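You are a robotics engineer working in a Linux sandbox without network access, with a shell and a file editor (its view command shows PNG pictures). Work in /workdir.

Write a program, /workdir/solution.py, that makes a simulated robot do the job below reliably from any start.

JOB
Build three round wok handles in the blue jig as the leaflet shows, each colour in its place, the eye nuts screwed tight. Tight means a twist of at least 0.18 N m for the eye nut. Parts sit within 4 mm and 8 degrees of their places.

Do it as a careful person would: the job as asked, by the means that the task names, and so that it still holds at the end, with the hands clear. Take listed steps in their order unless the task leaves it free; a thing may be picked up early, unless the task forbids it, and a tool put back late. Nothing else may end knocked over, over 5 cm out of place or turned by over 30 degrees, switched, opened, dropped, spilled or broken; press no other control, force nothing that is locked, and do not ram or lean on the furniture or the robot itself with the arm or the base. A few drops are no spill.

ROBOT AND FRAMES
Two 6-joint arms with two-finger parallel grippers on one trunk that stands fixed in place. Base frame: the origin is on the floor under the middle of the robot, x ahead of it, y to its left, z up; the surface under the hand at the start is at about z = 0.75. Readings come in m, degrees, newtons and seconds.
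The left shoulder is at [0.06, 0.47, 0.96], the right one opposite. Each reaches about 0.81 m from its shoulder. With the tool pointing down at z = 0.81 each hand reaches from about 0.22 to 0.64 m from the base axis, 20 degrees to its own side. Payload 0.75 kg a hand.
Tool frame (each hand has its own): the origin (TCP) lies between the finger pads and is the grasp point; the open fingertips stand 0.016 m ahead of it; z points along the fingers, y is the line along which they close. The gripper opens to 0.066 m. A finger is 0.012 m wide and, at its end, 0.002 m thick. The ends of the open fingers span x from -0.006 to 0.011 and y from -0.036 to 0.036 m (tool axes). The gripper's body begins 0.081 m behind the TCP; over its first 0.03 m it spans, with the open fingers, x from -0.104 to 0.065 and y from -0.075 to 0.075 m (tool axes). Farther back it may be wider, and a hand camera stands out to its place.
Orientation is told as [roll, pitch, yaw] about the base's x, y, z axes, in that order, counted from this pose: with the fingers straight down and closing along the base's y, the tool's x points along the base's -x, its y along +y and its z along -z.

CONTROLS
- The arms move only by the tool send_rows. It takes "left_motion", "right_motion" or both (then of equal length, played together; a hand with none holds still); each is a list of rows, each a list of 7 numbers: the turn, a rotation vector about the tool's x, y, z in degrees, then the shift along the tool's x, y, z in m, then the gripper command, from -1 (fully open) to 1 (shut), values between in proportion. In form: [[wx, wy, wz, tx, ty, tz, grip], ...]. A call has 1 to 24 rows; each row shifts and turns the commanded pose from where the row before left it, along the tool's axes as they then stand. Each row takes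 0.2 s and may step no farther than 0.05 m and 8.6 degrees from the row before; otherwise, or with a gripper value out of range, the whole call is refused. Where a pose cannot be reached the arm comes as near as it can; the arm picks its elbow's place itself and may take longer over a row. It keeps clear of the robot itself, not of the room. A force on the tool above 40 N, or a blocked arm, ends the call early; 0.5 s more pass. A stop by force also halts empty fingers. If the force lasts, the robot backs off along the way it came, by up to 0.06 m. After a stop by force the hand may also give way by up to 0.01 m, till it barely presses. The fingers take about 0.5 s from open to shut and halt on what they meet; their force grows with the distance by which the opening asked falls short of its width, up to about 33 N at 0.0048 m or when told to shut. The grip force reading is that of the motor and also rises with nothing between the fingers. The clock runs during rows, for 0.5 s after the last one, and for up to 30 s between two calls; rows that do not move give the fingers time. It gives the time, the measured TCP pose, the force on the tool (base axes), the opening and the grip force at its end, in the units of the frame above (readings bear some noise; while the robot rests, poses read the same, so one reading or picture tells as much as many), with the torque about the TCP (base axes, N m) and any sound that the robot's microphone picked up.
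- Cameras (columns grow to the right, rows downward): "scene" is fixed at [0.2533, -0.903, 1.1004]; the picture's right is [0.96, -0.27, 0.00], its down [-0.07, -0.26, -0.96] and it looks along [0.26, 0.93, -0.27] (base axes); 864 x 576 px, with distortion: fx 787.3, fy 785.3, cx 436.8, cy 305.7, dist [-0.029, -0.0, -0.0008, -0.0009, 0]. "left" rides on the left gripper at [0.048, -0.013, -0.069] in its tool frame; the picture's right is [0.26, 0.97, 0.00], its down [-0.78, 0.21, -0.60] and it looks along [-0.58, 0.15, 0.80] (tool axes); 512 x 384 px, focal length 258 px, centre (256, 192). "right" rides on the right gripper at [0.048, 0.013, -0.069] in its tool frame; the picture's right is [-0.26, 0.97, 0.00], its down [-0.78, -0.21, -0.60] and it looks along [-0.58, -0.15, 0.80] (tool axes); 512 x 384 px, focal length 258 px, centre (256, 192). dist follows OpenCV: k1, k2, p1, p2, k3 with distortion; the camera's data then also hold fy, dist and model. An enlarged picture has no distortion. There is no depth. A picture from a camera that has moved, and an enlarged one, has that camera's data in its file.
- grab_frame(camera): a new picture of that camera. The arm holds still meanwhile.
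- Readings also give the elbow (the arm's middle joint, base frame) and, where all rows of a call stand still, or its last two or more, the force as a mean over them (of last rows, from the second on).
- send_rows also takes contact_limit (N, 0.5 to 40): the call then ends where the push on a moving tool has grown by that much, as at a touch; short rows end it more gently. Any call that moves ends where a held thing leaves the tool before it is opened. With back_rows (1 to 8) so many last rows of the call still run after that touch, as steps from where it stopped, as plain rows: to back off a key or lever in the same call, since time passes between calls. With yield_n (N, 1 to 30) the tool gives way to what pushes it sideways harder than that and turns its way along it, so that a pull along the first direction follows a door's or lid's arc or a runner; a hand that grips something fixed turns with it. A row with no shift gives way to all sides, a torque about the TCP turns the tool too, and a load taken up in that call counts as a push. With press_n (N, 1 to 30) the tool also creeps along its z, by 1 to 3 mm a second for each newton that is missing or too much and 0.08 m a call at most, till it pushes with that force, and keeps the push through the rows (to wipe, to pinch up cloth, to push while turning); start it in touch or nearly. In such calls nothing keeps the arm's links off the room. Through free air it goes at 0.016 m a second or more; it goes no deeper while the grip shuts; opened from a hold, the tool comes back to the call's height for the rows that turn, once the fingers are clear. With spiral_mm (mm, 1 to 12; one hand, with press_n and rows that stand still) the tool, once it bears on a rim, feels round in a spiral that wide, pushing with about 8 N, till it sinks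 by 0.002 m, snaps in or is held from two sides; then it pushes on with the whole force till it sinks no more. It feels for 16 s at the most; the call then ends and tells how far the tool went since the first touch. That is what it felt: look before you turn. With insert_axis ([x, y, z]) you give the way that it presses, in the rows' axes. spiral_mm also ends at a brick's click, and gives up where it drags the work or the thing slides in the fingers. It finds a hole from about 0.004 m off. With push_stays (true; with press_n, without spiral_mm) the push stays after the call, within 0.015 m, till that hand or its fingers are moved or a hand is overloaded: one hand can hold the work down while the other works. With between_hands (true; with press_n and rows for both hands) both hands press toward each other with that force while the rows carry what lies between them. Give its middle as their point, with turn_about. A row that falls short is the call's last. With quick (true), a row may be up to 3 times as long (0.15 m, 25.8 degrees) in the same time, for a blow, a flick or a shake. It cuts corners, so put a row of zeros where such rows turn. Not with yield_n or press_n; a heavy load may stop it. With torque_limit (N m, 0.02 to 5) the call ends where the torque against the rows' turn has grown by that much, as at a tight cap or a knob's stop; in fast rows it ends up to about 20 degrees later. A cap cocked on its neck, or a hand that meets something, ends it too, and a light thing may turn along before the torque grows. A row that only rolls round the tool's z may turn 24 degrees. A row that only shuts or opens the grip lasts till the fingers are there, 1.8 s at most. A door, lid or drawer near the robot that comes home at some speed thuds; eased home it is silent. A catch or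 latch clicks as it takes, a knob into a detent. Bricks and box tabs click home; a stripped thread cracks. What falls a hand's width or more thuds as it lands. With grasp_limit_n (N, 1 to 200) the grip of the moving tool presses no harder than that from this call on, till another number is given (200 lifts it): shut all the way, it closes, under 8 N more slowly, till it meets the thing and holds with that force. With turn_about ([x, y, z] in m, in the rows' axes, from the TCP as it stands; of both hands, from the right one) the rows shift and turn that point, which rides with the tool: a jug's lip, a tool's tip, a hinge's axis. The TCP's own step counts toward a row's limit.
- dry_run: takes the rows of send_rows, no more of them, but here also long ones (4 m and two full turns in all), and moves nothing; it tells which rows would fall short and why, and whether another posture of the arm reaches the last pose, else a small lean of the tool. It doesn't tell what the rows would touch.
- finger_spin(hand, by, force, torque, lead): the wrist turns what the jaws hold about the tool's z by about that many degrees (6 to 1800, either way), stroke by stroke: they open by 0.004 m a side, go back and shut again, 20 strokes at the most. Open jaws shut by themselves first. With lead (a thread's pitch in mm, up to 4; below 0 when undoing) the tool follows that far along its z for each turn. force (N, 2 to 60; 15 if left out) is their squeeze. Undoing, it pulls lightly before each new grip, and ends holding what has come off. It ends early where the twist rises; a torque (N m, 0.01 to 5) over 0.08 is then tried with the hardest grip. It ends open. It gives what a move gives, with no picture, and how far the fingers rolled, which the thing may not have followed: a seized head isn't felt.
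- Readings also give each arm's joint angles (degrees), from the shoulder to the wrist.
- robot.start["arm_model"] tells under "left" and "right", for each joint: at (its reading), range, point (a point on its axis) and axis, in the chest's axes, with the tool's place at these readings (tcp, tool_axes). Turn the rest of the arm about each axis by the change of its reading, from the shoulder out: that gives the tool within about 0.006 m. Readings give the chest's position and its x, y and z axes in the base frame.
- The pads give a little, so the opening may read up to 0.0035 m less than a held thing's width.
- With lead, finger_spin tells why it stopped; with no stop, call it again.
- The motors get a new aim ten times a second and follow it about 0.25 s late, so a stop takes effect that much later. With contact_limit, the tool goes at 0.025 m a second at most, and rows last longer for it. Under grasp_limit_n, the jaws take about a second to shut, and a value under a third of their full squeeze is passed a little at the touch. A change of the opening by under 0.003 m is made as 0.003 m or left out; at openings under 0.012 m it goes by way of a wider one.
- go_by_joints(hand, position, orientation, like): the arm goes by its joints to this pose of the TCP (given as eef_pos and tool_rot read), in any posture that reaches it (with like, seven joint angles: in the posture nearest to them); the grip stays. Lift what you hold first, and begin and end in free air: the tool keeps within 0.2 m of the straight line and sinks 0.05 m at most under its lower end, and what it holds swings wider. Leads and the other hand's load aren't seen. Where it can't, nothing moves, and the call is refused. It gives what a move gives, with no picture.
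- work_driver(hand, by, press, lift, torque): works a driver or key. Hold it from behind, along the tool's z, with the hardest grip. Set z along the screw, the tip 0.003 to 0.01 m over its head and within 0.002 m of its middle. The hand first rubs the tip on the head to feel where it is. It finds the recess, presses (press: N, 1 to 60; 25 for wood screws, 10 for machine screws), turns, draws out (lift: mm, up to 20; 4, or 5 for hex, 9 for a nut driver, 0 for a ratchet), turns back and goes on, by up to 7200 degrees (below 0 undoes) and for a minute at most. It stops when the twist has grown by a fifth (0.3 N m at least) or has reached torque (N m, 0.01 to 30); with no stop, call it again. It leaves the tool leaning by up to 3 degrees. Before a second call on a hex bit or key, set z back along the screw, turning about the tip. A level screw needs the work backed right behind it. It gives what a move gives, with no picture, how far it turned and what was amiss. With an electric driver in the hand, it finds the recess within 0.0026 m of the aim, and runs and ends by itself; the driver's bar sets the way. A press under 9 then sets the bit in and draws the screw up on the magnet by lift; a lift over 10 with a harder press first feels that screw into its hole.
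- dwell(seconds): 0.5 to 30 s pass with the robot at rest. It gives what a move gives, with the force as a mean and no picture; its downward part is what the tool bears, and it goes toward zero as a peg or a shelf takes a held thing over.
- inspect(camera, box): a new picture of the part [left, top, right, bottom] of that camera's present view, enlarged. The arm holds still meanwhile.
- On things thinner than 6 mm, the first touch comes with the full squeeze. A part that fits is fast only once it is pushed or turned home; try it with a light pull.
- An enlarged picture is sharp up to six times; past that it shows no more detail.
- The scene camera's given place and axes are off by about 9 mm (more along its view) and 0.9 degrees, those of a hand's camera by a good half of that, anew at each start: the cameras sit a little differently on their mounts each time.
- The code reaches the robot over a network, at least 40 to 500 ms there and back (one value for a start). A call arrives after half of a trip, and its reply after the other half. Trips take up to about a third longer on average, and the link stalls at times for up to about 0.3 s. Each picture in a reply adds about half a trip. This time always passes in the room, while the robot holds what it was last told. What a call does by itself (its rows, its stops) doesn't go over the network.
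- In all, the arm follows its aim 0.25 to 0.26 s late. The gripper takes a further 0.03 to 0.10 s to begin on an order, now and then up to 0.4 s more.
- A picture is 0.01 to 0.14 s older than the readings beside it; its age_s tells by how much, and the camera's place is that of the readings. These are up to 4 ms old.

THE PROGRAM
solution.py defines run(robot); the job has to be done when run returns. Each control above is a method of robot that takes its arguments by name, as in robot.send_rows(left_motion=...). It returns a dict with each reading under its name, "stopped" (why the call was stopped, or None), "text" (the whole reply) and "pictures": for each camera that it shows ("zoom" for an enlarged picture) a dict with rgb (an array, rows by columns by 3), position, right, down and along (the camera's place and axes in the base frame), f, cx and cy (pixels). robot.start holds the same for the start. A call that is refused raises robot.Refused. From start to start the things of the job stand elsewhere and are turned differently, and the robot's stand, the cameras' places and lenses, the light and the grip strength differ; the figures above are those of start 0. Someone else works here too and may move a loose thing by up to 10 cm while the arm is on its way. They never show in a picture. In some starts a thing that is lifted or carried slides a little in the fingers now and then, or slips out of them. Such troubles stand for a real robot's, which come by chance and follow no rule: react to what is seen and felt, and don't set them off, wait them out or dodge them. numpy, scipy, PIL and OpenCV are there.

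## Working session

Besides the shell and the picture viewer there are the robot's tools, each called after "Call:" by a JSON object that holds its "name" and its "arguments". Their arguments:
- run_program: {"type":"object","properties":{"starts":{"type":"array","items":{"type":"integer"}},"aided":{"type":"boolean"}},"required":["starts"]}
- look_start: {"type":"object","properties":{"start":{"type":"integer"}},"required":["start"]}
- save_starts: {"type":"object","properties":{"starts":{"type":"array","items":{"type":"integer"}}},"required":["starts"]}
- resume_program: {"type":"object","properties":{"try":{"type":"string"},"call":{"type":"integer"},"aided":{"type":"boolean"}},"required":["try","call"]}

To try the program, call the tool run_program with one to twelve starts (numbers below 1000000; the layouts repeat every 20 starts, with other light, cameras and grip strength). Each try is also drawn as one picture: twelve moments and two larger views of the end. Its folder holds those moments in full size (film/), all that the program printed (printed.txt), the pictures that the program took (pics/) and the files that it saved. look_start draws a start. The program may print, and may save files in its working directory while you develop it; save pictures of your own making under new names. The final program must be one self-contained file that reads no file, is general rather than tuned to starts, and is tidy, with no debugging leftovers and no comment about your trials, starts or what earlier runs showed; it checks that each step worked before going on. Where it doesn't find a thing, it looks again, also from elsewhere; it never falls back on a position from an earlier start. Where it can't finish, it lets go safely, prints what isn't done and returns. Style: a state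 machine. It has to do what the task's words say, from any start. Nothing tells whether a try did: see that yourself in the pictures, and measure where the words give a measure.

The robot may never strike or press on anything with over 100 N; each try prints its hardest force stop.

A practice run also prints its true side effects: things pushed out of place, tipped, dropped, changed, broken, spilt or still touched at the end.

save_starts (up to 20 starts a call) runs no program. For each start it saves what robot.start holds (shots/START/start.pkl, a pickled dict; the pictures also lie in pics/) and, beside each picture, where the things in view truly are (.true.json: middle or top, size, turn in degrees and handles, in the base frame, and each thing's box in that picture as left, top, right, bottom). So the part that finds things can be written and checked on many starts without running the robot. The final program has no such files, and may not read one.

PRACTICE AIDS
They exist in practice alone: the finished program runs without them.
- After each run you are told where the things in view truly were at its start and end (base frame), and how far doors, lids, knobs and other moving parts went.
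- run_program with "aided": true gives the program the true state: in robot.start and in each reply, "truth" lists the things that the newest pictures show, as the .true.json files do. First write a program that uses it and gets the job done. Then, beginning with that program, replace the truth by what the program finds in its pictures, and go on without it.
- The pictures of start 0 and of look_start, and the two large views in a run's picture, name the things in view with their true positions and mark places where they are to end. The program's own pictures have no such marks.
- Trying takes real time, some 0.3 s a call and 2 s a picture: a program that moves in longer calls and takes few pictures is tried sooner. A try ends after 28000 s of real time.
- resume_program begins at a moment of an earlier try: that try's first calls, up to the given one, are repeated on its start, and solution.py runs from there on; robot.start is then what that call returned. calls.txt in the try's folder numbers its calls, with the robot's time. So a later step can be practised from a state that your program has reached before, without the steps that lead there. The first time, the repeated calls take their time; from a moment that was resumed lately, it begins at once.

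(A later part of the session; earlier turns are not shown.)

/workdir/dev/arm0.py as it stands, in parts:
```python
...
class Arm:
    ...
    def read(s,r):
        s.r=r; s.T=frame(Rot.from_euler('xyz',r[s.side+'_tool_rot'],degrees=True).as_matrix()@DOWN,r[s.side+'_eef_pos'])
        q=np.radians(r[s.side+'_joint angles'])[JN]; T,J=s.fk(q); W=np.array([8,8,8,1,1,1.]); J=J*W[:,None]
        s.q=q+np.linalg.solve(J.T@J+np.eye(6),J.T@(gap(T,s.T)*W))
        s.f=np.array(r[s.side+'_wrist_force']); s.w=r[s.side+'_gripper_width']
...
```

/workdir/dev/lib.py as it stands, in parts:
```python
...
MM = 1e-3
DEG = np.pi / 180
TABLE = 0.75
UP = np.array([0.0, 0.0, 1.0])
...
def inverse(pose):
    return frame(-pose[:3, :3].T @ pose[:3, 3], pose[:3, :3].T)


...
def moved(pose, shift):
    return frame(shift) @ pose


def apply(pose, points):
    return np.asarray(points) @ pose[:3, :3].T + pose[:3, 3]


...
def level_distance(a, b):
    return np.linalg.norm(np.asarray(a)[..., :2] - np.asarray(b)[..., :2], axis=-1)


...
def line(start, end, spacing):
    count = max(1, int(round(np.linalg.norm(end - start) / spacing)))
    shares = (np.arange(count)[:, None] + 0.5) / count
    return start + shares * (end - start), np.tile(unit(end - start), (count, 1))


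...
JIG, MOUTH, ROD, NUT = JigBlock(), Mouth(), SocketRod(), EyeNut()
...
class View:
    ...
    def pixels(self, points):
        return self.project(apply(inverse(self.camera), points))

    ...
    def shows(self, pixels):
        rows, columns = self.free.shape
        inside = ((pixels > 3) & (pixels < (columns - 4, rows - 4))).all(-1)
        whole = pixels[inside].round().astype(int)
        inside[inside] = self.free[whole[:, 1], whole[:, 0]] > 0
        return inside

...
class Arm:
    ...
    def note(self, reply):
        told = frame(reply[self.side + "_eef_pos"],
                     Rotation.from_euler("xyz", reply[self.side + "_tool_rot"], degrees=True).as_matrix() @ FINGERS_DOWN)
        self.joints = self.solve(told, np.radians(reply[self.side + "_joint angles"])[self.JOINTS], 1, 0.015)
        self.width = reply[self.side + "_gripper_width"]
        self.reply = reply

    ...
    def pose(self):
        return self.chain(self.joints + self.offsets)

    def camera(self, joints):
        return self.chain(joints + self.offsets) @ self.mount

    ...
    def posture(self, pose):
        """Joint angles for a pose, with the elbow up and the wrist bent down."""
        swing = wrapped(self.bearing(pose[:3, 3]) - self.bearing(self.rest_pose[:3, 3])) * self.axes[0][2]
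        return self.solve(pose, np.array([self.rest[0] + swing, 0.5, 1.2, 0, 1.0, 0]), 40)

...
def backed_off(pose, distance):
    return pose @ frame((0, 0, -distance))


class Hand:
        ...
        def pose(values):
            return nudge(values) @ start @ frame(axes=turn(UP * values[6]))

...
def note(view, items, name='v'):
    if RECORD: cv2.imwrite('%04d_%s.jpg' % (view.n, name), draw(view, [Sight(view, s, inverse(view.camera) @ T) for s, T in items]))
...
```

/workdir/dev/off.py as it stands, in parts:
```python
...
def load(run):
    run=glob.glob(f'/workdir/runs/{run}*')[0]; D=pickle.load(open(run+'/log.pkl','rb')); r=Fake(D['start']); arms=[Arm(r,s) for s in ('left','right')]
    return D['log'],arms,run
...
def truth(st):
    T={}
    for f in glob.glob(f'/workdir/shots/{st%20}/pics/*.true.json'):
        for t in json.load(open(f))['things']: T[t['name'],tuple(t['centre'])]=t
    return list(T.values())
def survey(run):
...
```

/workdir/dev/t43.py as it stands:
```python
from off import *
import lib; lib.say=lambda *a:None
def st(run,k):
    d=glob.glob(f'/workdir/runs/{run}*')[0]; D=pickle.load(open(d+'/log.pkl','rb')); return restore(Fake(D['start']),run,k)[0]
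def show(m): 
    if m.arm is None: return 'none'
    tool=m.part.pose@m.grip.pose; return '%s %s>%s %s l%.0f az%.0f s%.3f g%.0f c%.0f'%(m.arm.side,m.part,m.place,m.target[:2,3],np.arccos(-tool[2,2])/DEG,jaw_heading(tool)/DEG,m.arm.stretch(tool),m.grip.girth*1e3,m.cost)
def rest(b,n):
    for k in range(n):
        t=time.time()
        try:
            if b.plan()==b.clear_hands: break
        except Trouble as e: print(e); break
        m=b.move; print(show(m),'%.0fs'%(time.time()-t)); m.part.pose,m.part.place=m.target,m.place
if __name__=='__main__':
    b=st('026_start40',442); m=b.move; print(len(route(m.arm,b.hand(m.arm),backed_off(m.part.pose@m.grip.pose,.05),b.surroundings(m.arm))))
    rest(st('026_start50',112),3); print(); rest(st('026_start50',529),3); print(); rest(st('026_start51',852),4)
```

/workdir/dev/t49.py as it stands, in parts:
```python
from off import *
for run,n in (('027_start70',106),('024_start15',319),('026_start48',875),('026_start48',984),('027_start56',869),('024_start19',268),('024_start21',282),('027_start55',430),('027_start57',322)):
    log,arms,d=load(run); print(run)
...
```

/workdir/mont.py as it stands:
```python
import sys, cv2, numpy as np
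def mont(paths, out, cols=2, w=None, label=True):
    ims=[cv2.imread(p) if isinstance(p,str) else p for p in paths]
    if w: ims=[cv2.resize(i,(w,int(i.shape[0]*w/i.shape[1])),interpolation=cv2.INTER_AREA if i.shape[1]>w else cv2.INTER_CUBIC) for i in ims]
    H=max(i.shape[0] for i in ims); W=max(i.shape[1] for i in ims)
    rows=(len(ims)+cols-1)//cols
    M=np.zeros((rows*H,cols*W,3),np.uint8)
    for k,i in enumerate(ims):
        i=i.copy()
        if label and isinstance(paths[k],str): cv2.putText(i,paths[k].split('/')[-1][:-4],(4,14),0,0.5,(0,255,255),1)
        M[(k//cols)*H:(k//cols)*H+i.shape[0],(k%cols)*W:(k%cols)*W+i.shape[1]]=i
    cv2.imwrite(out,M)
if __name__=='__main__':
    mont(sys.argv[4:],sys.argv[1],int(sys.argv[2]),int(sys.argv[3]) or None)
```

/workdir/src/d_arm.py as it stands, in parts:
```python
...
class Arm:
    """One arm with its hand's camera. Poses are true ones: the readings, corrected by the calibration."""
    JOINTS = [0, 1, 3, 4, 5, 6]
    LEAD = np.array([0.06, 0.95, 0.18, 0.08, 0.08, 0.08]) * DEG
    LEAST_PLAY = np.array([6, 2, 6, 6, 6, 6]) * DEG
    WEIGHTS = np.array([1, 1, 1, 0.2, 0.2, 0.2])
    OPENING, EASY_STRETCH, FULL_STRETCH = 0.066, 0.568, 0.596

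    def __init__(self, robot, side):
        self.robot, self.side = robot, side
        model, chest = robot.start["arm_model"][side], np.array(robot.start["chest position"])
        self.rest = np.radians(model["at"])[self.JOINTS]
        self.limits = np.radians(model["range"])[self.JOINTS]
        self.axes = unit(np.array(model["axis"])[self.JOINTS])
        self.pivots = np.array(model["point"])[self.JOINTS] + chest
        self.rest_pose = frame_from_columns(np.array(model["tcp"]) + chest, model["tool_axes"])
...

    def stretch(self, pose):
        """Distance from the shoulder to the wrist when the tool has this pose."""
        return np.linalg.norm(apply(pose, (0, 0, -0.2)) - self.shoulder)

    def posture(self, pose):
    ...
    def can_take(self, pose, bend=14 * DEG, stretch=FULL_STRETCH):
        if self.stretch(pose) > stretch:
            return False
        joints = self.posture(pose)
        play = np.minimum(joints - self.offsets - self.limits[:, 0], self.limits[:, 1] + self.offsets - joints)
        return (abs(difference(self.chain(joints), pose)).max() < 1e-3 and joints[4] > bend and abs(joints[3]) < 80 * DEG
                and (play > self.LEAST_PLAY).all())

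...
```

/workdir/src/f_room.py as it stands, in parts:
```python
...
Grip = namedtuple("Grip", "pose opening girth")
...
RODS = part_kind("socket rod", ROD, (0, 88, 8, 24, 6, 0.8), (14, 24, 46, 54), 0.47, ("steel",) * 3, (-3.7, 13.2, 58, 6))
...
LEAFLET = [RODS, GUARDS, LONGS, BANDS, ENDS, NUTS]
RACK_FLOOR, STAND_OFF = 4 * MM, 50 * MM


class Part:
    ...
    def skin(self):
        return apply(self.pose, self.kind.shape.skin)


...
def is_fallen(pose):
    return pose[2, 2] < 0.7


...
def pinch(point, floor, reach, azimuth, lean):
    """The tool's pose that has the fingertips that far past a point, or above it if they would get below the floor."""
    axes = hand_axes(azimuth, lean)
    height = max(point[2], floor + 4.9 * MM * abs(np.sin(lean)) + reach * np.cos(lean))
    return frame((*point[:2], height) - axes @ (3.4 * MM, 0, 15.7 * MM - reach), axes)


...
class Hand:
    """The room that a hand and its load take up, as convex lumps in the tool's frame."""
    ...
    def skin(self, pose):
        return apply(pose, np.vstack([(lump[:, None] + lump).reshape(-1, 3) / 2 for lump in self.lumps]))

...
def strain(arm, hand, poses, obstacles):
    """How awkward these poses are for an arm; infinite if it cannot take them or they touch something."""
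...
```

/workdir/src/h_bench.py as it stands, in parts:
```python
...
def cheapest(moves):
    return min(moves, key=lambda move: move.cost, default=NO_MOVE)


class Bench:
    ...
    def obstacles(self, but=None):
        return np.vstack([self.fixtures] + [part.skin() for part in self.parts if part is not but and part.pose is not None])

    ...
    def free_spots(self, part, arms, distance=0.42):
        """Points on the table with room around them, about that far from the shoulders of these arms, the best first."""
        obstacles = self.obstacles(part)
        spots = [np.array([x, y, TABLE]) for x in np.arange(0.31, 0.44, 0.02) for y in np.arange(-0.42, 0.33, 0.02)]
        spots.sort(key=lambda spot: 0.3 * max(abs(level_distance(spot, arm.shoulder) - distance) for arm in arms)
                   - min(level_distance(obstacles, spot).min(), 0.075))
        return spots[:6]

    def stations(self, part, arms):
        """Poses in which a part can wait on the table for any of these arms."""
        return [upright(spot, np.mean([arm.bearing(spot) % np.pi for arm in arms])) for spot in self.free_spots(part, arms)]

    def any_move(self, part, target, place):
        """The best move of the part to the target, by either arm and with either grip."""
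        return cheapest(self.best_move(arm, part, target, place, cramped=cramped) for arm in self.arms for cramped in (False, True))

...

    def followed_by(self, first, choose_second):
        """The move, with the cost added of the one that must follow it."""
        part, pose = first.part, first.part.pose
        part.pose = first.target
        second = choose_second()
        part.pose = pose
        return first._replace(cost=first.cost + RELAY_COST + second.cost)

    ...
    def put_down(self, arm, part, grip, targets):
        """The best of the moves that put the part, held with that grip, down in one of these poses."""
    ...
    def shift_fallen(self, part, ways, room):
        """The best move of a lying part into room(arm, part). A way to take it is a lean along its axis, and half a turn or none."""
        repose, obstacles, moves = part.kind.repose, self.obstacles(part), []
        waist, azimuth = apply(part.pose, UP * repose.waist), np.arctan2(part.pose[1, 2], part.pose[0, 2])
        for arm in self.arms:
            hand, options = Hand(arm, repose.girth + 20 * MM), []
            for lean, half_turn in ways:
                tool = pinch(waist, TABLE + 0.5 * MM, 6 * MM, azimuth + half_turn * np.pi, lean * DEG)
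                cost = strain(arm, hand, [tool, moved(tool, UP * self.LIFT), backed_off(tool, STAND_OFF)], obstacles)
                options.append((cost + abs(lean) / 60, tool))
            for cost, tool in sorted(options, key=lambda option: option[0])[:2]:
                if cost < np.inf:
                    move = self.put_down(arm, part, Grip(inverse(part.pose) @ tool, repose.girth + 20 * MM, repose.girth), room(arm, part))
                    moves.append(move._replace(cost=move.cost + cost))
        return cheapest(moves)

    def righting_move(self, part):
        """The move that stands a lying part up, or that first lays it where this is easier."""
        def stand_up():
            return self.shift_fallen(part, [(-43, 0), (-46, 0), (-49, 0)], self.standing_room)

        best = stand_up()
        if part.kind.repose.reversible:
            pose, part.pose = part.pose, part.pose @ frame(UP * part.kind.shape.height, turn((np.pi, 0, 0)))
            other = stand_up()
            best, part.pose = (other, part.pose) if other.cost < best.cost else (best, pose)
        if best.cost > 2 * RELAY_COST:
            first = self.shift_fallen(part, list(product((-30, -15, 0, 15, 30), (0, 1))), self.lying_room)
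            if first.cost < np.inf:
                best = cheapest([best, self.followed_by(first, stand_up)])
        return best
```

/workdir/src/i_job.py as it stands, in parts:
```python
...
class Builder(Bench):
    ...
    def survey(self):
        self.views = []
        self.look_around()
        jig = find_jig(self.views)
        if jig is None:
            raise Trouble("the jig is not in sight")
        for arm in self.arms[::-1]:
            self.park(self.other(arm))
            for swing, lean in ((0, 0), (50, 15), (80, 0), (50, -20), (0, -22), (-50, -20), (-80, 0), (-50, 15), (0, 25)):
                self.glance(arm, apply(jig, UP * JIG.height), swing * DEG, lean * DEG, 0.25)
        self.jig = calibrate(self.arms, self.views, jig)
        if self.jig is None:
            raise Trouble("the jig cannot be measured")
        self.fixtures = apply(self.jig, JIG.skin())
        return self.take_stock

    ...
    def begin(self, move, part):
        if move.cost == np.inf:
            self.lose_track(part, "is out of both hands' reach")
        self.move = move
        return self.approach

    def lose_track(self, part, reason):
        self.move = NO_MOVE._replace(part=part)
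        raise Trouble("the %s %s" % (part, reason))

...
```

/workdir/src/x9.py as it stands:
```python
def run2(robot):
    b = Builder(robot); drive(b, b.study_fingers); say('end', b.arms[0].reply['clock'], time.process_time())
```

```bash
cd /workdir && cat > dev/t51.py <<'E'
from off import *
for run,name,near in (('028_start66','guard',(.434,.103)),('028_start62','green long',(.54,-.36)),('028_start64','rod',(.7,.28)),('028_start65','rod',(.65,.3)),('028_start69','nut',(.41,-.22))):
    log,arms,d=load(run); last=None
    for l in log:
        if l['kind']=='call':
            for t in l['r'].get('truth') or []:
                if name in t['name'] and level_distance(t['centre'],near)<.02: last=t
    print(run,{k:v for k,v in last.items() if k in('centre','yaw','tilt','foot_top_z','size')})
E
cd dev; python3 t51.py; cd ..; sed -n '/^\[1088\] DROP/,$p' runs/028_start68/out.txt | cut -c1-200; sed -n '/^\[1123\] DROP/,/^\[12[5-9]/p' runs/028_start67/out.txt | cut -c1-200 | head -50; grep STOP runs/028_start67/out.txt | cut -c1-150
```

```text
028_start66 {'centre': [0.434, 0.103, 0.756], 'size': [0.04, 0.038, 0.012], 'yaw': -85.0, 'tilt': 180, 'foot_top_z': [0.75, 0.762]}
028_start62 {'centre': [0.543, -0.358, 0.765], 'size': [0.032, 0.03, 0.062], 'yaw': -30.0, 'tilt': 90, 'foot_top_z': [0.743, 0.787]}
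028_start64 {'centre': [0.704, 0.284, 0.758], 'size': [0.022, 0.022, 0.16], 'yaw': 157.0, 'tilt': 94, 'foot_top_z': [0.742, 0.774]}
028_start65 {'centre': [0.653, 0.296, 0.769], 'size': [0.022, 0.022, 0.16], 'yaw': 19.0, 'tilt': 102, 'foot_top_z': [0.74, 0.799]}
028_start69 {'centre': [0.412, -0.22, 0.756], 'size': [0.032, 0.018, 0.04], 'yaw': -97.0, 'tilt': 103, 'foot_top_z': [0.741, 0.771]}
[1088] DROP chrome eye nut row 5 of 23 [0.31 0.   0.82]
[1089] TROUBLE carry the chrome eye nut is not in the fingers
[1089] recover
[1089] leave_nut
[1092] verify_nut
[1095]   on tip: aside 7.5 sunk 7.0 0.28 0.73
[1097]   on tip: aside 5.8 sunk 15.5 0.22 0.71
[1099]   on tip: aside -6.0 sunk 8.0 0.22 0.77
[1099] TROUBLE verify_nut the chrome eye nut is not on its rod
[1099] recover
[1099] search_nearby
[1114]   truth [([0.498, -0.115, 0.927], -166.0, 0, [0.907, 0.947])]
[1114] search_everywhere
[1151] take_stock
[1151]   found chrome eye nut [309.11  37.62 756.46] FALLEN -112 0.51
[1151] approach right chrome eye nut to None lean 43 az 158 cost 18.9 [0.33 0.03 0.76] t 2739.9
[1155] TROUBLE approach the right arm is stopped on its way
[1155] recover
[1157] search_nearby
[1170]   found chrome eye nut [309.3   38.93 756.46] FALLEN -113 0.49
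[1170]   truth [([0.498, -0.115, 0.927], -166.0, 0, [0.907, 0.947])]
[1170] approach right chrome eye nut to None lean 43 az 157 cost 23.3 [0.33 0.03 0.76] t 2821.3
[1175] TROUBLE approach the right arm is stopped on its way
[1175] clear_hands
[1178] report
[1178] end 2832.8 321.380991604
[1123] DROP chrome eye nut row 7 of 17 [ 0.34 -0.19  0.82]
[1124] TROUBLE carry the chrome eye nut is not in the fingers
[1124] recover
[1124] leave_nut
[1127] verify_nut
[1129]   on tip: aside -3.8 sunk 17.8 0.28 0.71
[1131]   on tip: aside -5.2 sunk 14.6 0.28 0.74
[1133]   on tip: aside -5.6 sunk 19.3 0.23 0.67
[1133] TROUBLE verify_nut the chrome eye nut is not on its rod
[1133] recover
[1133] search_nearby
[1146]   found chrome eye nut [ 384.3  -159.88  756.46] FALLEN -141 0.50
[1146]   truth [([0.459, -0.216, 0.77], -60.0, 0, [0.75, 0.79])]
[1146] approach right chrome eye nut to None lean 46 az 129 cost 8.6 [ 0.4  -0.18  0.76] t 2777.8
[1150]   standing [ 3.12 -2.08  0.   -1.37] 0.45 [([0.459, -0.216, 0.77], -60.0, 0, [0.75, 0.79])]
[1158]   grip off [ 3.68 -2.86  1.33] 0.0258
[1159] TROUBLE grasp the chrome eye nut is not in the fingers
[1159] recover
[1162] search_nearby
[1174]   found chrome eye nut [ 435.87 -199.23  756.46] FALLEN 59 0.58
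[1174]   truth [([0.459, -0.216, 0.77], -60.0, 0, [0.75, 0.79])]
[1174] approach right chrome eye nut to None lean 30 az -31 cost 25.4 [ 0.42 -0.19  0.76] t 2845.3
[1178]   standing [2.67 2.24 0.   0.52] 0.44 [([0.459, -0.216, 0.77], -60.0, 0, [0.75, 0.79])]
[1182]   grip off [ 0.59 -0.27  0.99] 0.0272
[1184]   in hand [-0.63 -0.28  1.88] [ 2.79 -0.9  -1.19] 0.63 0.0272 [([0.459, -0.216, 0.77], -60.0, 0, [0.75, 0.79])]
[1186] set_down
[1187]   in hand [0.06 0.04 0.01] [ 0.41 -0.17 -0.13] 0.61 0.0272 [([0.459, -0.216, 0.77], -60.0, 0, [0.75, 0.79])]
[1191] approach right chrome eye nut to None lean 46 az -52 cost 7.1 [ 0.41 -0.41  0.76] t 2886.4
[1194]   standing [0.16 3.88 0.   0.64] 0.46 [([0.459, -0.216, 0.77], -60.0, 0, [0.75, 0.79])]
[1204] STOP send_rows stopped in row 3 (right hand): the force on the tool passed its limit at 40 N (the readings are from after the stop); the commanded pose is now the measured one
[1206]   grip off [2.54 3.04 5.71] 0.0063
[1206] TROUBLE grasp the chrome eye nut is not in the fingers
[1206] recover
[1209] search_nearby
[1219]   found chrome eye nut [ 430.5  -408.24  756.46] FALLEN 59 0.52
[1219]   truth [([0.459, -0.216, 0.77], -60.0, 0, [0.75, 0.79])]
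[1219] approach right chrome eye nut to None lean 46 az -31 cost 6.4 [ 0.41 -0.4   0.76] t 2947.8
[1222]   standing [ 0.82 -0.36  0.    0.47] 0.42 [([0.459, -0.216, 0.77], -60.0, 0, [0.75, 0.79])]
[1226]   grip off [0.57 0.72 0.74] 0.0272
[1228]   in hand [-1.44  0.81  2.87] [-0.11 -4.84  1.14] 0.38 0.0272 [([0.459, -0.216, 0.77], -60.0, 0, [0.75, 0.79])]
[1231] set_down
[1232]   in hand [-0.18 -0.18  1.55] [0.35 0.26 1.63] 0.60 0.0272 [([0.459, -0.216, 0.77], -60.0, 0, [0.75, 0.79])]
[1238] approach right chrome eye nut to 2 lean 16 az 62 cost 1.2 [ 0.34 -0.3   0.75] t 2994.1
[1242]   standing [ 0.68 -1.06  0.    2.26] 0.44 [([0.459, -0.216, 0.77], -60.0, 0, [0.75, 0.79])]
[1246]   grip off [0.18 0.43 0.45] 0.0025
[1248]   in hand [-2.08 -0.27  2.13] [ 0.55 -1.48  0.24] 0.56 0.0025 [([0.459, -0.216, 0.77], -60.0, 0, [0.75, 0.79])]
[1251] post_watcher
[1204] STOP send_rows stopped in row 3 (right hand): the force on the tool passed its limit at 40 N (the readings are from after the stop); the comman
[1328] STOP send_rows stopped in row 3 (right hand): the held thing left the tool; the commanded pose is now the measured one
[1442] STOP send_rows stopped in row 4 (right hand): the torque grew by the amount asked; the commanded pose is now the measured one
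[1570] STOP send_rows stopped in row 5 (left hand): the torque grew by the amount asked; the commanded pose is now the measured one
```

```bash
cd /workdir && cat > dev/t52.py <<'E'
from t43 import *
log,arms,d=load('028_start68'); print(np.degrees(arms[1].limits).T)
b=st('028_start68',1151); m=b.move; goal=backed_off(m.part.pose@m.grip.pose,.05); print('goal',goal[:3,3],np.degrees(m.arm.posture(goal)))
for l in log:
    if l['kind']=='call' and 1151<l['n']<=1155 and 'clock' in l['r']:
        print(l['n'],[k for k in l['kw']],l['r']['right_eef_pos'],l['r']['right_joint angles'],l['r']['text'][:250].replace('\n',' ') if l['n']==1153 else '')
log,arms,d=load('028_start67')
for l in log:
    if l['kind']=='call' and (1150<l['n']<=1158 or 1194<l['n']<1206) and 'clock' in l['r']:
        print(l['n'],l['r']['right_eef_pos'],l['r']['right_joint angles'],l['r']['right_wrist_force'],l['r']['right_gripper_width'])
E
cd dev; python3 t52.py; cd ..; python3 mont.py v/a.png 4 400 runs/028_start67/{1150,1178,1184,1194,1222,1228,1232,1242}_v.jpg
```

```text
[[-175. -104.    2. -175. -105. -175.]
 [ 175.   70.  178.  175.  126.  175.]]
goal [0.26 0.06 0.8 ] [ 82.3   64.71  42.5  -41.37  87.09 -67.73]
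1152 ['right_motion'] [0.2267, -0.0358, 0.9036] [86.5, 34.2, 0.0, 82.5, -45.0, 83.4, -59.9] 
1153 ['right_motion'] [0.2466, 0.0231, 0.8433] [84.9, 51.5, 0.0, 62.4, -45.6, 84.3, -63.7] clock: 2777.8 left_eef_pos: [0.319, 0.3404, 1.0303] left_tool_rot: [1.7, 2.5, -25.9] left_wrist_force: [-0.5, -0.2, 0.0] left_moment: [0.01, -0.01, 0.02] left_gripper_width: 0.0655 left_grasp_force: 0.0 left_joint angles: [27.7, -11.1, 0.0, 108.0, -1
1154 ['right_motion'] [0.2468, 0.0231, 0.8427] [84.9, 51.6, 0.0, 62.3, -45.6, 84.3, -63.7] 
1155 ['right_motion'] [0.2468, 0.0232, 0.8428] [84.9, 51.7, 0.0, 62.3, -45.7, 84.4, -63.7] 
1151 [0.3691, -0.1427, 0.7697] [62.7, 50.3, 0.0, 80.1, -39.7, 77.7, -44.4] [2.7, 4.9, 0.5] 0.0488
1152 [0.37, -0.1459, 0.7661] [62.4, 50.3, 0.0, 80.7, -39.7, 76.9, -44.4] [3.3, 8.0, -1.9] 0.0488
1153 [0.3727, -0.1466, 0.767] [62.0, 50.4, 0.0, 80.5, -39.9, 77.0, -44.7] [-3.5, -4.6, 0.6] 0.0488
1154 [0.3754, -0.1489, 0.7595] [61.8, 51.3, 0.0, 80.4, -40.5, 76.3, -44.0] [0.7, 5.6, 0.5] 0.049
1155 [0.3755, -0.1488, 0.7595] [61.7, 51.1, 0.0, 80.8, -40.5, 75.8, -44.1] [-1.7, 2.4, 2.2] 0.0492
1156 [0.3756, -0.1492, 0.7595] [61.7, 51.0, 0.0, 80.9, -40.5, 75.8, -44.1] [-6.0, 1.0, 4.3] 0.0488
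1157 [0.3772, -0.1516, 0.7593] [61.3, 51.0, 0.0, 80.9, -40.4, 75.8, -44.0] [1.3, 8.4, -0.6] 0.0488
1158 [0.38, -0.1541, 0.7604] [60.9, 51.0, 0.0, 81.0, -40.7, 75.9, -44.0] [0.7, 5.2, 2.0] 0.0258
1195 [0.4494, -0.4364, 0.7768] [-10.3, 47.2, 0.0, 86.0, 31.1, 84.3, 29.1] [0.8, -0.1, 0.1] 0.0492
1196 [0.4471, -0.4361, 0.7755] [-10.2, 47.1, 0.0, 86.6, 30.9, 83.8, 28.5] [4.9, -1.9, 3.5] 0.0492
1197 [0.4454, -0.4329, 0.7743] [-9.8, 46.9, 0.0, 87.2, 31.0, 83.3, 28.6] [7.7, -3.7, 5.1] 0.0492
1198 [0.4459, -0.432, 0.7752] [-9.7, 47.2, 0.0, 86.7, 31.2, 84.0, 28.9] [2.5, -1.3, 10.9] 0.0492
1199 [0.4444, -0.4288, 0.7749] [-9.5, 47.0, 0.0, 87.4, 31.6, 83.6, 27.7] [-3.2, 0.7, 14.0] 0.0492
1200 [0.4444, -0.4291, 0.7746] [-9.4, 47.2, 0.0, 87.0, 31.2, 83.9, 28.2] [-11.1, 5.9, 17.3] 0.0492
1201 [0.4463, -0.4266, 0.7706] [-9.1, 47.0, 0.0, 87.7, 31.8, 82.0, 28.2] [3.5, 4.7, 23.9] 0.0492
1202 [0.4443, -0.4262, 0.7699] [-9.0, 47.0, 0.0, 88.1, 31.6, 81.9, 26.9] [5.3, 5.8, 26.9] 0.0492
1203 [0.4417, -0.4244, 0.7687] [-8.9, 47.1, 0.0, 88.4, 31.7, 82.0, 27.1] [12.1, 6.2, 31.8] 0.0492
1204 [0.4415, -0.4235, 0.7694] [-8.7, 47.0, 0.0, 88.5, 31.7, 81.9, 27.4] [-7.5, 2.2, 2.6] 0.0492
1205 [0.4419, -0.4235, 0.77] [-8.8, 47.0, 0.0, 88.3, 31.8, 82.2, 27.5] [3.1, 1.5, 1.5] 0.0492
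```

View /workdir/v/a.png

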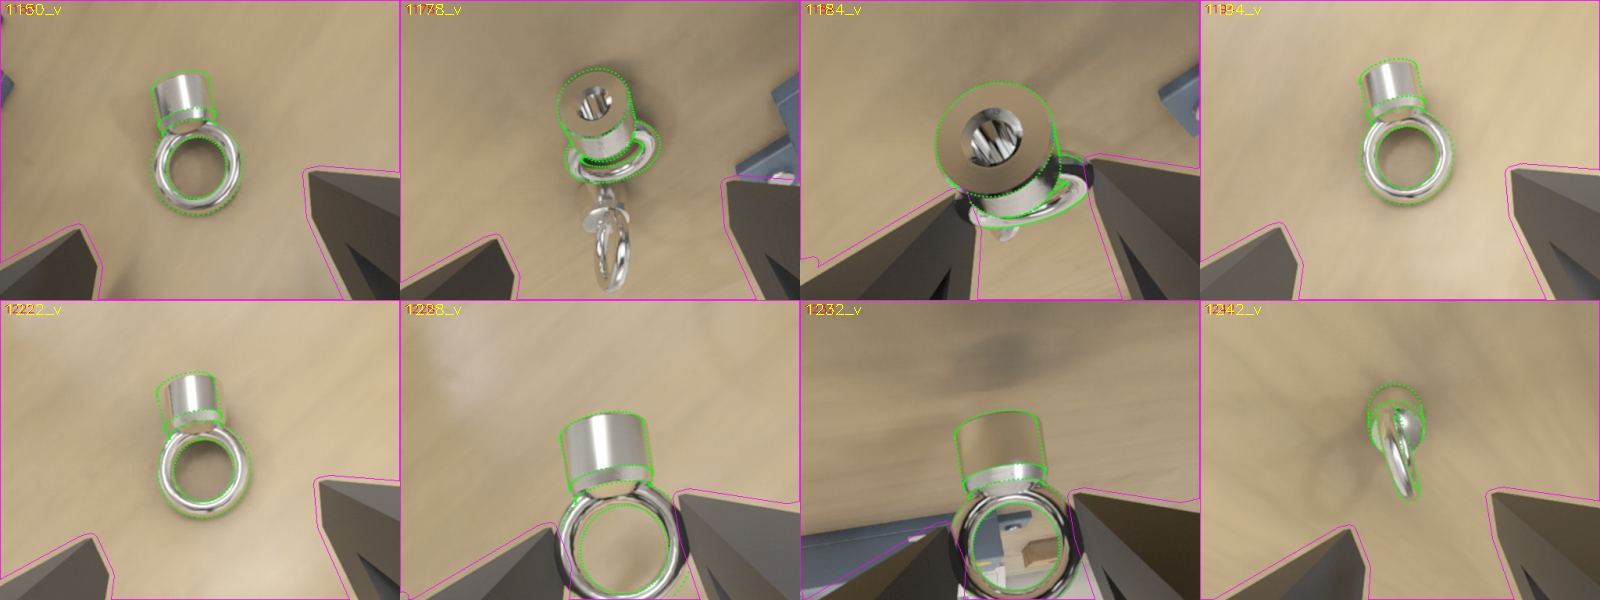

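```bash
cd /workdir && cat > dev/t53.py <<'E'
from t43 import *
log,arms,d=load('028_start68')
for l in log:
    if l['kind']=='call' and l['n'] in (1152,1153): print(l['r']['text'][l['r']['text'].index('right_joint'):][:900].replace('\n',' '))
E
cd dev; python3 t53.py
```

```text
right_joint angles: [86.5, 34.2, 0.0, 82.5, -45.0, 83.4, -59.9] right_elbow: [0.0731, -0.2523, 1.174] right joints allow a turn about the tool's z of: [230.0, -110.0] chest position: [0.0, 0.0001, 0.96] chest axes: [[1.0, 0.0, 0.0], [0.0, 1.0, 0.0], [0.0, 0.0, 1.0]]
right_joint angles: [84.9, 51.5, 0.0, 62.4, -45.6, 84.3, -63.7] right_elbow: [0.084, -0.199, 1.1] right hand out of reach, approached as far as the arm can: row 6 (row 6: the arm would meet the robot's body; short by 0.012 m and 0.0 degrees) right joints allow a turn about the tool's z of: [40.0, -50.0] chest position: [0.0, 0.0001, 0.96] chest axes: [[1.0, 0.0, 0.0], [0.0, 1.0, 0.0], [0.0, 0.0, 1.0]]
```

```bash
cd /workdir && cat > dev/t54.py <<'E'
from off import *
import re, collections
C=collections.Counter(); W=[]
for d in sorted(glob.glob('/workdir/runs/02[78]*')):
    log,arms,_=load(os.path.basename(d))
    for l in log:
        if l['kind']=='call' and 'clock' in l['r']:
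            t=l['r']['text']; a=arms['right_motion' in l['kw']]; a.note(l['r']); w=apply(a.pose,(0,0,-.2))
            W.append((np.hypot(*w[:2]),abs(a.joints[0])/DEG))
            if 'out of reach' in t:
                why=re.search(r'\(row \d+: ([^;]*);[^)]*\)',t); k=re.sub(r'[\d.]+','N',why.group(1)) if why else t[t.index('out of reach'):][:80]; C[k]+=1
                if C[k]<=5: print(d[-7:],l['n'],a.side,w,np.degrees(a.joints).round(),why.group(0)[:130] if why else '')
print(C); W=np.array(W); print(np.percentile(W[:,0],[0,.05,.1,.5,1]),np.percentile(W[:,1],[100,99.95,99.9,99.5,99]))
E
cd dev; python3 t54.py
```

```text
start57 706 right [ 0.44 -0.11  1.13] [ 43.  37.  60. -12.  73.  36.] (row 1: the arm can't take that pose from this posture; short by 0.0 m and 3.0 degrees)
start57 816 right [ 0.39 -0.06  1.11] [ 51.  39.  60. -23.  57.  41.] (row 1: the arm can't take that pose from this posture; short by 0.0 m and 3.0 degrees)
start68 1153 right [0.11 0.07 0.98] [ 85.  52.  62. -46.  84. -64.] (row 6: the arm would meet the robot's body; short by 0.012 m and 0.0 degrees)
start68 1154 right [0.11 0.07 0.98] [ 85.  52.  62. -46.  84. -64.] (row 1: the arm would meet the robot's body; short by 0.011 m and 1.0 degrees)
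start68 1155 right [0.11 0.07 0.98] [ 85.  52.  62. -46.  84. -64.] (row 1: the arm would meet the robot's body; short by 0.009 m and 1.0 degrees)
start68 1172 right [0.15 0.06 0.98] [ 80.  49.  67. -39.  85. -48.] (row 23: the arm would meet the robot's body; short by 0.004 m and 1.0 degrees)
start68 1173 right [0.15 0.06 0.98] [ 80.  49.  67. -39.  85. -48.] (row 1: the arm would meet the robot's body; short by 0.012 m and 4.0 degrees)
Counter({"the arm would meet the robot's body": 7, "the arm can't take that pose from this posture": 2})
[0.09 0.13 0.16 0.2  0.23] [86.56 84.47 82.15 75.28 70.95]
```

```bash
cd /workdir && cat > dev/t55.py <<'E'
from off import *
import collections
own=('socket rod','flame guard','long grip','grip band','grip end','eye nut')
P=collections.defaultdict(list); mine=[]
for st in range(20):
    for t in truth(st):
        if any(o in t['name'] for o in own): mine.append(t['centre'])
        else: P[t['name']].append(t['centre']+t['size'])
mine=np.array(mine); print('own',mine.min(0),mine.max(0))
for k,v in P.items():
    v=np.array(v); print(k,len(v),v[:,:3].min(0),v[:,:3].max(0),v[:,3:].max(0))
E
cd dev; python3 t55.py | cut -c1-150 | head -40; cat > t56.py <<'E'
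from off import *
ims=[]
for run in ('027_start52','028_start67','027_start56'):
    b,_=survey(run); G=np.stack(np.meshgrid(np.arange(.95,.1,-.002),np.arange(.6,-.85,-.002),indexing='ij'),-1); P=np.c_[G.reshape(-1,2),np.full(G.size//2,TABLE)]
    best=np.full(len(P),9.); im=np.zeros((len(P),3),np.uint8)
    for v in b.views:
        px=v.pixels(P); ok=v.shows(px)&(apply(inverse(v.camera),P)[:,2]>.05); d=level_distance(P,v.camera[:3,3]); ok&=d<best; best[ok]=d[ok]; w=px[ok].round().astype(int); im[ok]=v.rgb[w[:,1],w[:,0]]
    im=np.ascontiguousarray(im.reshape(*G.shape[:2],3)[...,::-1])
    for x in np.arange(.2,.91,.1): cv2.line(im,(0,int((.95-x)/.002)),(20,int((.95-x)/.002)),(0,0,255)); cv2.putText(im,'%.1f'%x,(22,int((.95-x)/.002)),0,.4,(0,0,255))
    for y in np.arange(-.8,.61,.1): cv2.line(im,(int((.6-y)/.002),0),(int((.6-y)/.002),425),(0,0,255) if abs(y+.5)<.01 else (90,90,90)); cv2.putText(im,'%.1f'%y,(int((.6-y)/.002),420),0,.4,(0,0,255))
    ims.append(im)
cv2.imwrite('/workdir/v/a.png',np.vstack([np.hstack(ims[:2]),np.hstack([ims[2],0*ims[2]])]))
E
python3 t56.py
```

```text
own [ 0.33 -0.48  0.76] [0.74 0.34 0.83]
```

View /workdir/v/a.png

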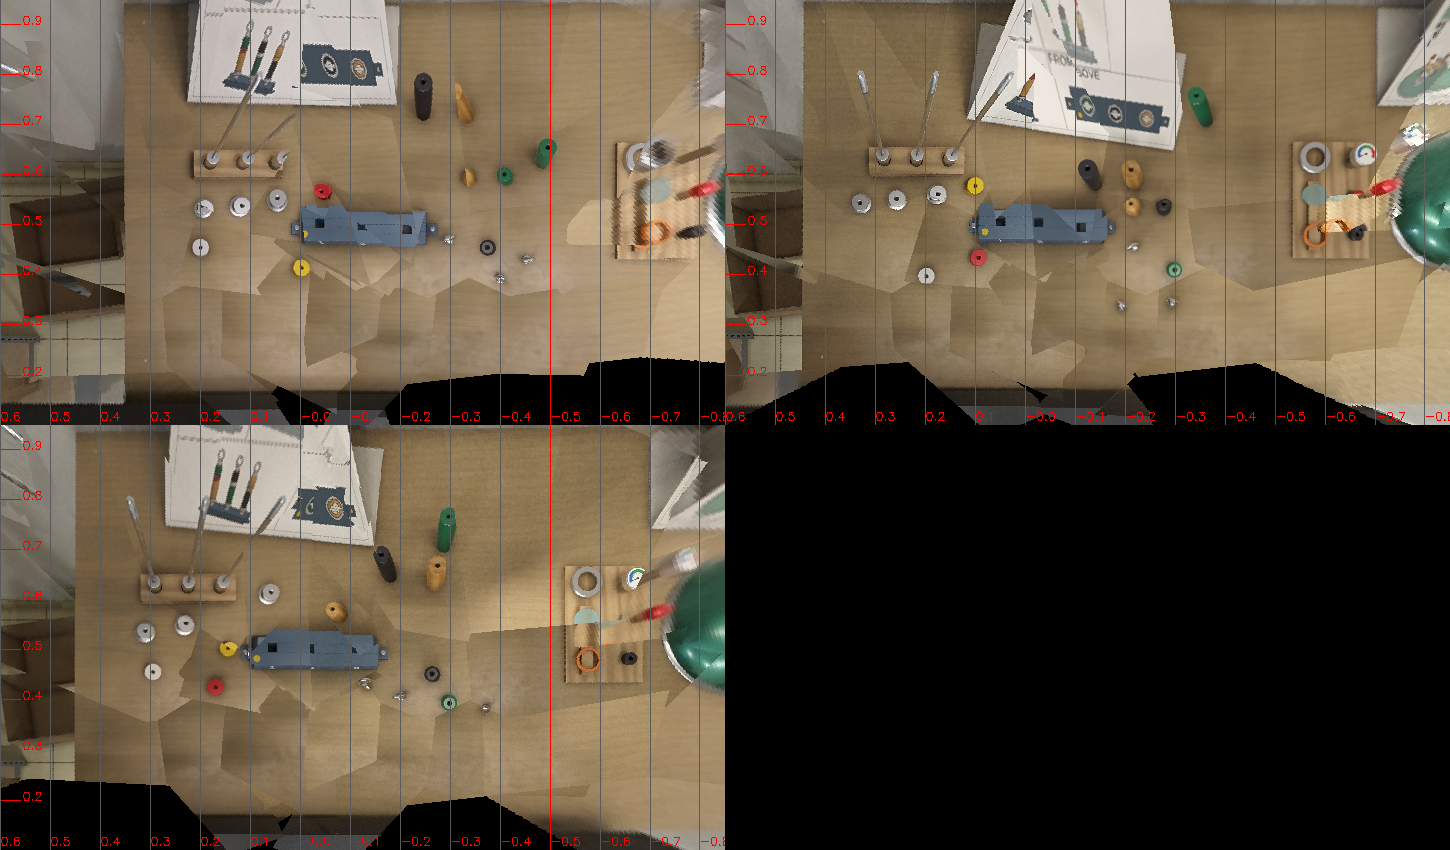

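```bash
cd /workdir && python3 - <<'E'
import glob,re
for d in sorted(glob.glob('runs/02[4-7]*')):
    last=''
    for l in open(d+'/out.txt'):
        if '] approach' in l: last=' '.join(l.split()[2:11])
        if ' in hand ' in l:
            v=[float(x) for x in re.findall(r'-?\d+\.\d*',l.split('in hand')[1])[:8]]
            if (max(map(abs,v[:3]))>6 or max(map(abs,v[3:6]))>7) and v[6]>.3: print(d[5:],l.split()[0],last[:50],v)
E
```

```text
024_start17 [262] left steel flame guard to 1 lean 38 az [-0.86, -0.24, -2.84, 0.26, -7.06, -0.13, 0.42, 0.0302]
024_start17 [820] right chrome eye nut to None lean 8 az [-14.14, -0.17, -1.43, 0.02, -31.4, -0.54, 0.75, 0.0023]
024_start18 [530] right chrome eye nut to 2 lean 16 az [-16.57, 0.25, 1.71, -0.24, -32.08, 0.52, 0.65, 0.0027]
024_start19 [207] left steel socket rod to 0 lean 30 az [5.4, 0.32, 10.87, 0.0, -0.45, 0.01, 0.67, 0.0049]
024_start22 [308] right black long grip to 2 lean 26 az [4.75, 0.76, -3.92, -0.4, 13.51, 0.22, 0.44, 0.0277]
024_start22 [355] right black long grip to 2 lean 22 az [-8.01, -0.13, -1.2, 0.39, 1.46, -0.21, 0.93, 0.0295]
024_start28 [339] right black long grip to 2 lean 22 az [0.97, 0.05, -7.03, -0.05, 1.98, 0.02, 0.95, 0.0296]
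024_start28 [365] right green long grip to 1 lean 34 az [2.43, -0.13, -7.47, 0.31, 7.99, -0.23, 0.73, 0.0296]
024_start28 [390] right beech long grip to 0 lean 50 az [-0.34, 0.25, 7.45, -0.18, -10.14, 0.18, 0.53, 0.0277]
024_start28 [397] right beech long grip to 0 lean 50 az [5.08, -0.2, -17.92, 0.19, 18.33, -0.21, 0.48, 0.0277]
025_start22 [835] right chrome eye nut to None lean 8 az [-14.51, -0.18, -1.48, 0.11, -31.86, -0.47, 0.76, 0.0022]
026_start44 [372] right black long grip to 2 lean 26 az [11.6, 2.0, 26.61, -1.47, -0.13, 0.73, 0.73, 0.0275]
026_start45 [226] left steel socket rod to 0 lean 26 az [8.23, 0.94, 31.88, -0.29, -1.72, 0.14, 0.69, 0.0051]
026_start46 [313] right black long grip to 2 lean 22 az [-0.34, 0.35, -6.53, -0.36, 0.93, 0.15, 0.88, 0.0307]
026_start46 [340] right green long grip to 1 lean 30 az [1.39, 0.39, -6.11, -0.28, 2.27, 0.16, 0.94, 0.031]
026_start46 [364] right beech long grip to 0 lean 50 az [0.35, 0.2, -8.05, -0.04, 1.34, 0.05, 0.77, 0.0294]
026_start48 [393] right green long grip to 1 lean 34 az [3.96, 0.06, -8.94, 0.05, 1.7, -0.01, 0.94, 0.0297]
026_start50 [362] right beech long grip to 0 lean 42 az [1.09, -0.07, -6.59, -0.01, 1.96, -0.0, 0.89, 0.0295]
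027_start56 [215] left steel socket rod to 0 lean 30 az [10.72, 0.91, 26.69, -0.23, -0.97, 0.11, 0.79, 0.0053]
```

```bash
cd /workdir && python3 - <<'E'
p='src/d_arm.py'; s=open(p).read()
old='''    def stretch(self, pose):
        """Distance from the shoulder to the wrist when the tool has this pose."""
        return np.linalg.norm(apply(pose, (0, 0, -0.2)) - self.shoulder)
'''
new='''    def stretch(self, pose):
        """Distance from the shoulder to the wrist when the tool has this pose."""
        return np.linalg.norm(apply(pose, self.WRIST) - self.shoulder)
'''
assert old in s; s=s.replace(old,new)
s=s.replace("    OPENING, EASY_STRETCH, FULL_STRETCH = 0.066, 0.568, 0.596\n","    OPENING, EASY_STRETCH, FULL_STRETCH, TRUNK_RADIUS, WRIST = 0.066, 0.568, 0.596, 0.19, (0, 0, -0.2)\n")
old="        if self.stretch(pose) > stretch:\n"
new="        if self.stretch(pose) > stretch or np.hypot(*apply(pose, self.WRIST)[:2]) < self.TRUNK_RADIUS:\n"
assert old in s; s=s.replace(old,new)
open(p,'w').write(s)

p='src/h_bench.py'; s=open(p).read()
old="for y in np.arange(-0.42, 0.33, 0.02)]"
new="for y in self.jig[1, 3] + np.arange(-0.37, 0.36, 0.02)]"
assert old in s; s=s.replace(old,new)
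old='''    def followed_by(self'''
new='''    def clearing_move(self, part):
        """A move that takes away a standing neighbour of the part."""
        standing = [other for other in self.parts if other.kind is not RODS and other.place is None and not is_fallen(other.pose)]
        return cheapest(self.any_move(other, self.stations(other, self.arms)[0], None)
                        for other in standing if other is not part and level_distance(other.middle, part.middle) < 0.08)

    def followed_by(self'''
s=s.replace(old,new)
old=s[s.index('        repose, obstacles, moves = part.kind.repose'):s.index('    def righting_move')]
new='''        repose, obstacles, moves = part.kind.repose, self.obstacles(part), []
        waist, azimuth = apply(part.pose, UP * repose.waist), np.arctan2(part.pose[1, 2], part.pose[0, 2])
        opening = repose.girth + 13 * MM
        for arm in self.arms:
            hand, options = Hand(arm, opening), []
            for lean, half_turn in ways:
                tool = pinch(waist, TABLE + 0.5 * MM, 6 * MM, azimuth + half_turn * np.pi, lean * DEG)
                cost = strain(arm, hand, [tool, moved(tool, UP * self.LIFT), backed_off(tool, STAND_OFF)], obstacles)
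                options.append((cost + abs(lean) / 60, tool))
            for cost, tool in sorted(options, key=lambda option: option[0])[:2]:
                if cost < np.inf:
                    move = self.put_down(arm, part, Grip(inverse(part.pose) @ tool, opening, repose.girth), room(arm, part))
                    moves.append(move._replace(cost=move.cost + cost))
        return cheapest(moves)

'''
s=s.replace(old,new)
open(p,'w').write(s)

p='src/i_job.py'; s=open(p).read()
old='''        if move.cost == np.inf:
            self.lose_track(part, "is out of both hands' reach")
        self.move = move
'''
new='''        self.move = move if move.cost < np.inf else self.clearing_move(part)
        if self.move.cost == np.inf:
            self.lose_track(part, "is out of both hands' reach")
'''
assert old in s; s=s.replace(old,new)
old="        self.fixtures = apply(self.jig, JIG.skin())\n"
new="        self.fixtures = np.vstack([apply(self.jig, JIG.skin()), self.jig[:3, 3] + NEXT_WORKPLACE])\n"
assert old in s; s=s.replace(old,new)
open(p,'w').write(s)
p='src/f_room.py'; s=open(p).read()
old="RACK_FLOOR, STAND_OFF = 4 * MM, 50 * MM\n"
new=old+"# The room, counted from the jig, that belongs to the job on its right.\nNEXT_WORKPLACE = np.array(list(product(np.arange(-0.08, 0.19, 0.015), np.arange(-0.65, -0.49, 0.015), (0.015, 0.035))))\n"
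assert old in s; s=s.replace(old,new)
open(p,'w').write(s)
E
./build.sh x9.py; cat dev/t33.py
```

```text
from off import *
lib.say=lambda *a:None
rng=np.random.default_rng(int(sys.argv[1]))
for kind in map(LEAFLET.__getitem__,map(int,sys.argv[2:])):
  out=[]; t=time.time()
  for n in range(10):
    b=from_truth2(Fake(pickle.load(open(f'/workdir/shots/0/start.pkl','rb'))),0)
    for k in LEAFLET[:LEAFLET.index(kind)]:
        for i,p in enumerate([p for p in b.parts if p.kind is k]): p.pose,p.place=b.seat(k,i),i
    p=[p for p in b.parts if p.kind is kind][0]
    while True:
        p.pose=lying(kind,np.array([rng.uniform(.25,.58),rng.uniform(-.35,.3),TABLE]),rng.uniform(0,6.28))
        if level_distance(p.skin()[::5,None],b.obstacles(p)).min()>.012: break
    s='%s %.0f:'%(p.middle[:2],np.arctan2(p.pose[1,2],p.pose[0,2])/DEG)
    for k in range(4):
        m=b.righting_move(p); s+=' %s%.0f'%(m.arm.side[0] if m.arm else '-',m.cost)
        if m.cost==np.inf: break
        p.pose=m.target
        if not is_fallen(p.pose): break
    out.append(s)
  print(kind.name,' | '.join(out),'%.0fs'%(time.time()-t),flush=True)
```

```bash
cd /workdir && ls && wc -l src/*.py && cat final.sh build.sh && ls dev | head -80
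```

```text
build.sh
dev
final.sh
last.sh
mont.py
pics
runs
shots
solution.py
src
src_bak1
src_bak2
src_bak3
src_bak4
src_bak5
start0
v
   111 src/a_geo.py
   170 src/b_shapes.py
   173 src/c_view.py
   218 src/d_arm.py
    43 src/dbg.py
    95 src/e_calib.py
   180 src/f_room.py
   163 src/g_find.py
   297 src/h_bench.py
   506 src/i_job.py
    46 src/x1.py
     7 src/x10.py
    14 src/x11.py
     9 src/x12.py
    19 src/x13.py
    32 src/x2.py
    19 src/x3.py
    24 src/x4.py
    16 src/x5.py
     5 src/x6.py
    16 src/x7.py
    16 src/x8.py
     2 src/x9.py
    58 src/xl.py
  2239 total
#!/bin/bash
cd /workdir; cat src/[a-j]_*.py | grep -vE '^\s*(say|note)\(' > solution.py; python3 -c "import solution"; grep -nE '\b(say|note|tr)\(' solution.py | grep -v 'self.note\|def note'; wc solution.py
#!/bin/bash
# usage: build.sh experiment.py
cd /workdir; cat src/[a-j]_*.py src/dbg.py ${1:+src/xl.py src/$1} > solution.py; cat src/[a-j]_*.py src/dbg.py src/xl.py > dev/lib.py; python3 -c "import solution"
appr.pkl
appr2.pkl
arm0.py
ba0.py
ba1.py
base.py
cal0.pkl
cal1.pkl
cal1.py
cal2.py
cal3.pkl
drops.py
fing.py
geo0.py
inhand.pkl
jigs.pkl
jigs.py
kin0.py
lib.py
log4.pkl
meta4.pkl
off.py
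state1.pkl
state3.pkl
stock0.pkl
stock10.pkl
stock12.pkl
stock13.pkl
stock2.pkl
stock4.pkl
stock5.pkl
stock6.pkl
stock8.pkl
stock9.pkl
t1.py
t10.py
t11.py
t12.py
t13.py
t14.py
t15.py
t16.py
t17.py
t18.py
t19.py
t2.py
t20.py
t21.py
t22.py
t22b.py
t23.py
t24.py
t25.py
t26.py
t27.py
t28.py
t29.py
t3.py
t30.py
t31.py
t32.py
t33.py
t34.py
t35.py
t36.py
t37.py
t38.py
t39.py
t4.py
t40.py
t41.py
t42.py
t43.py
t44.py
t45.py
t46.py
t47.py
t48.py
t49.py
t5.py
```

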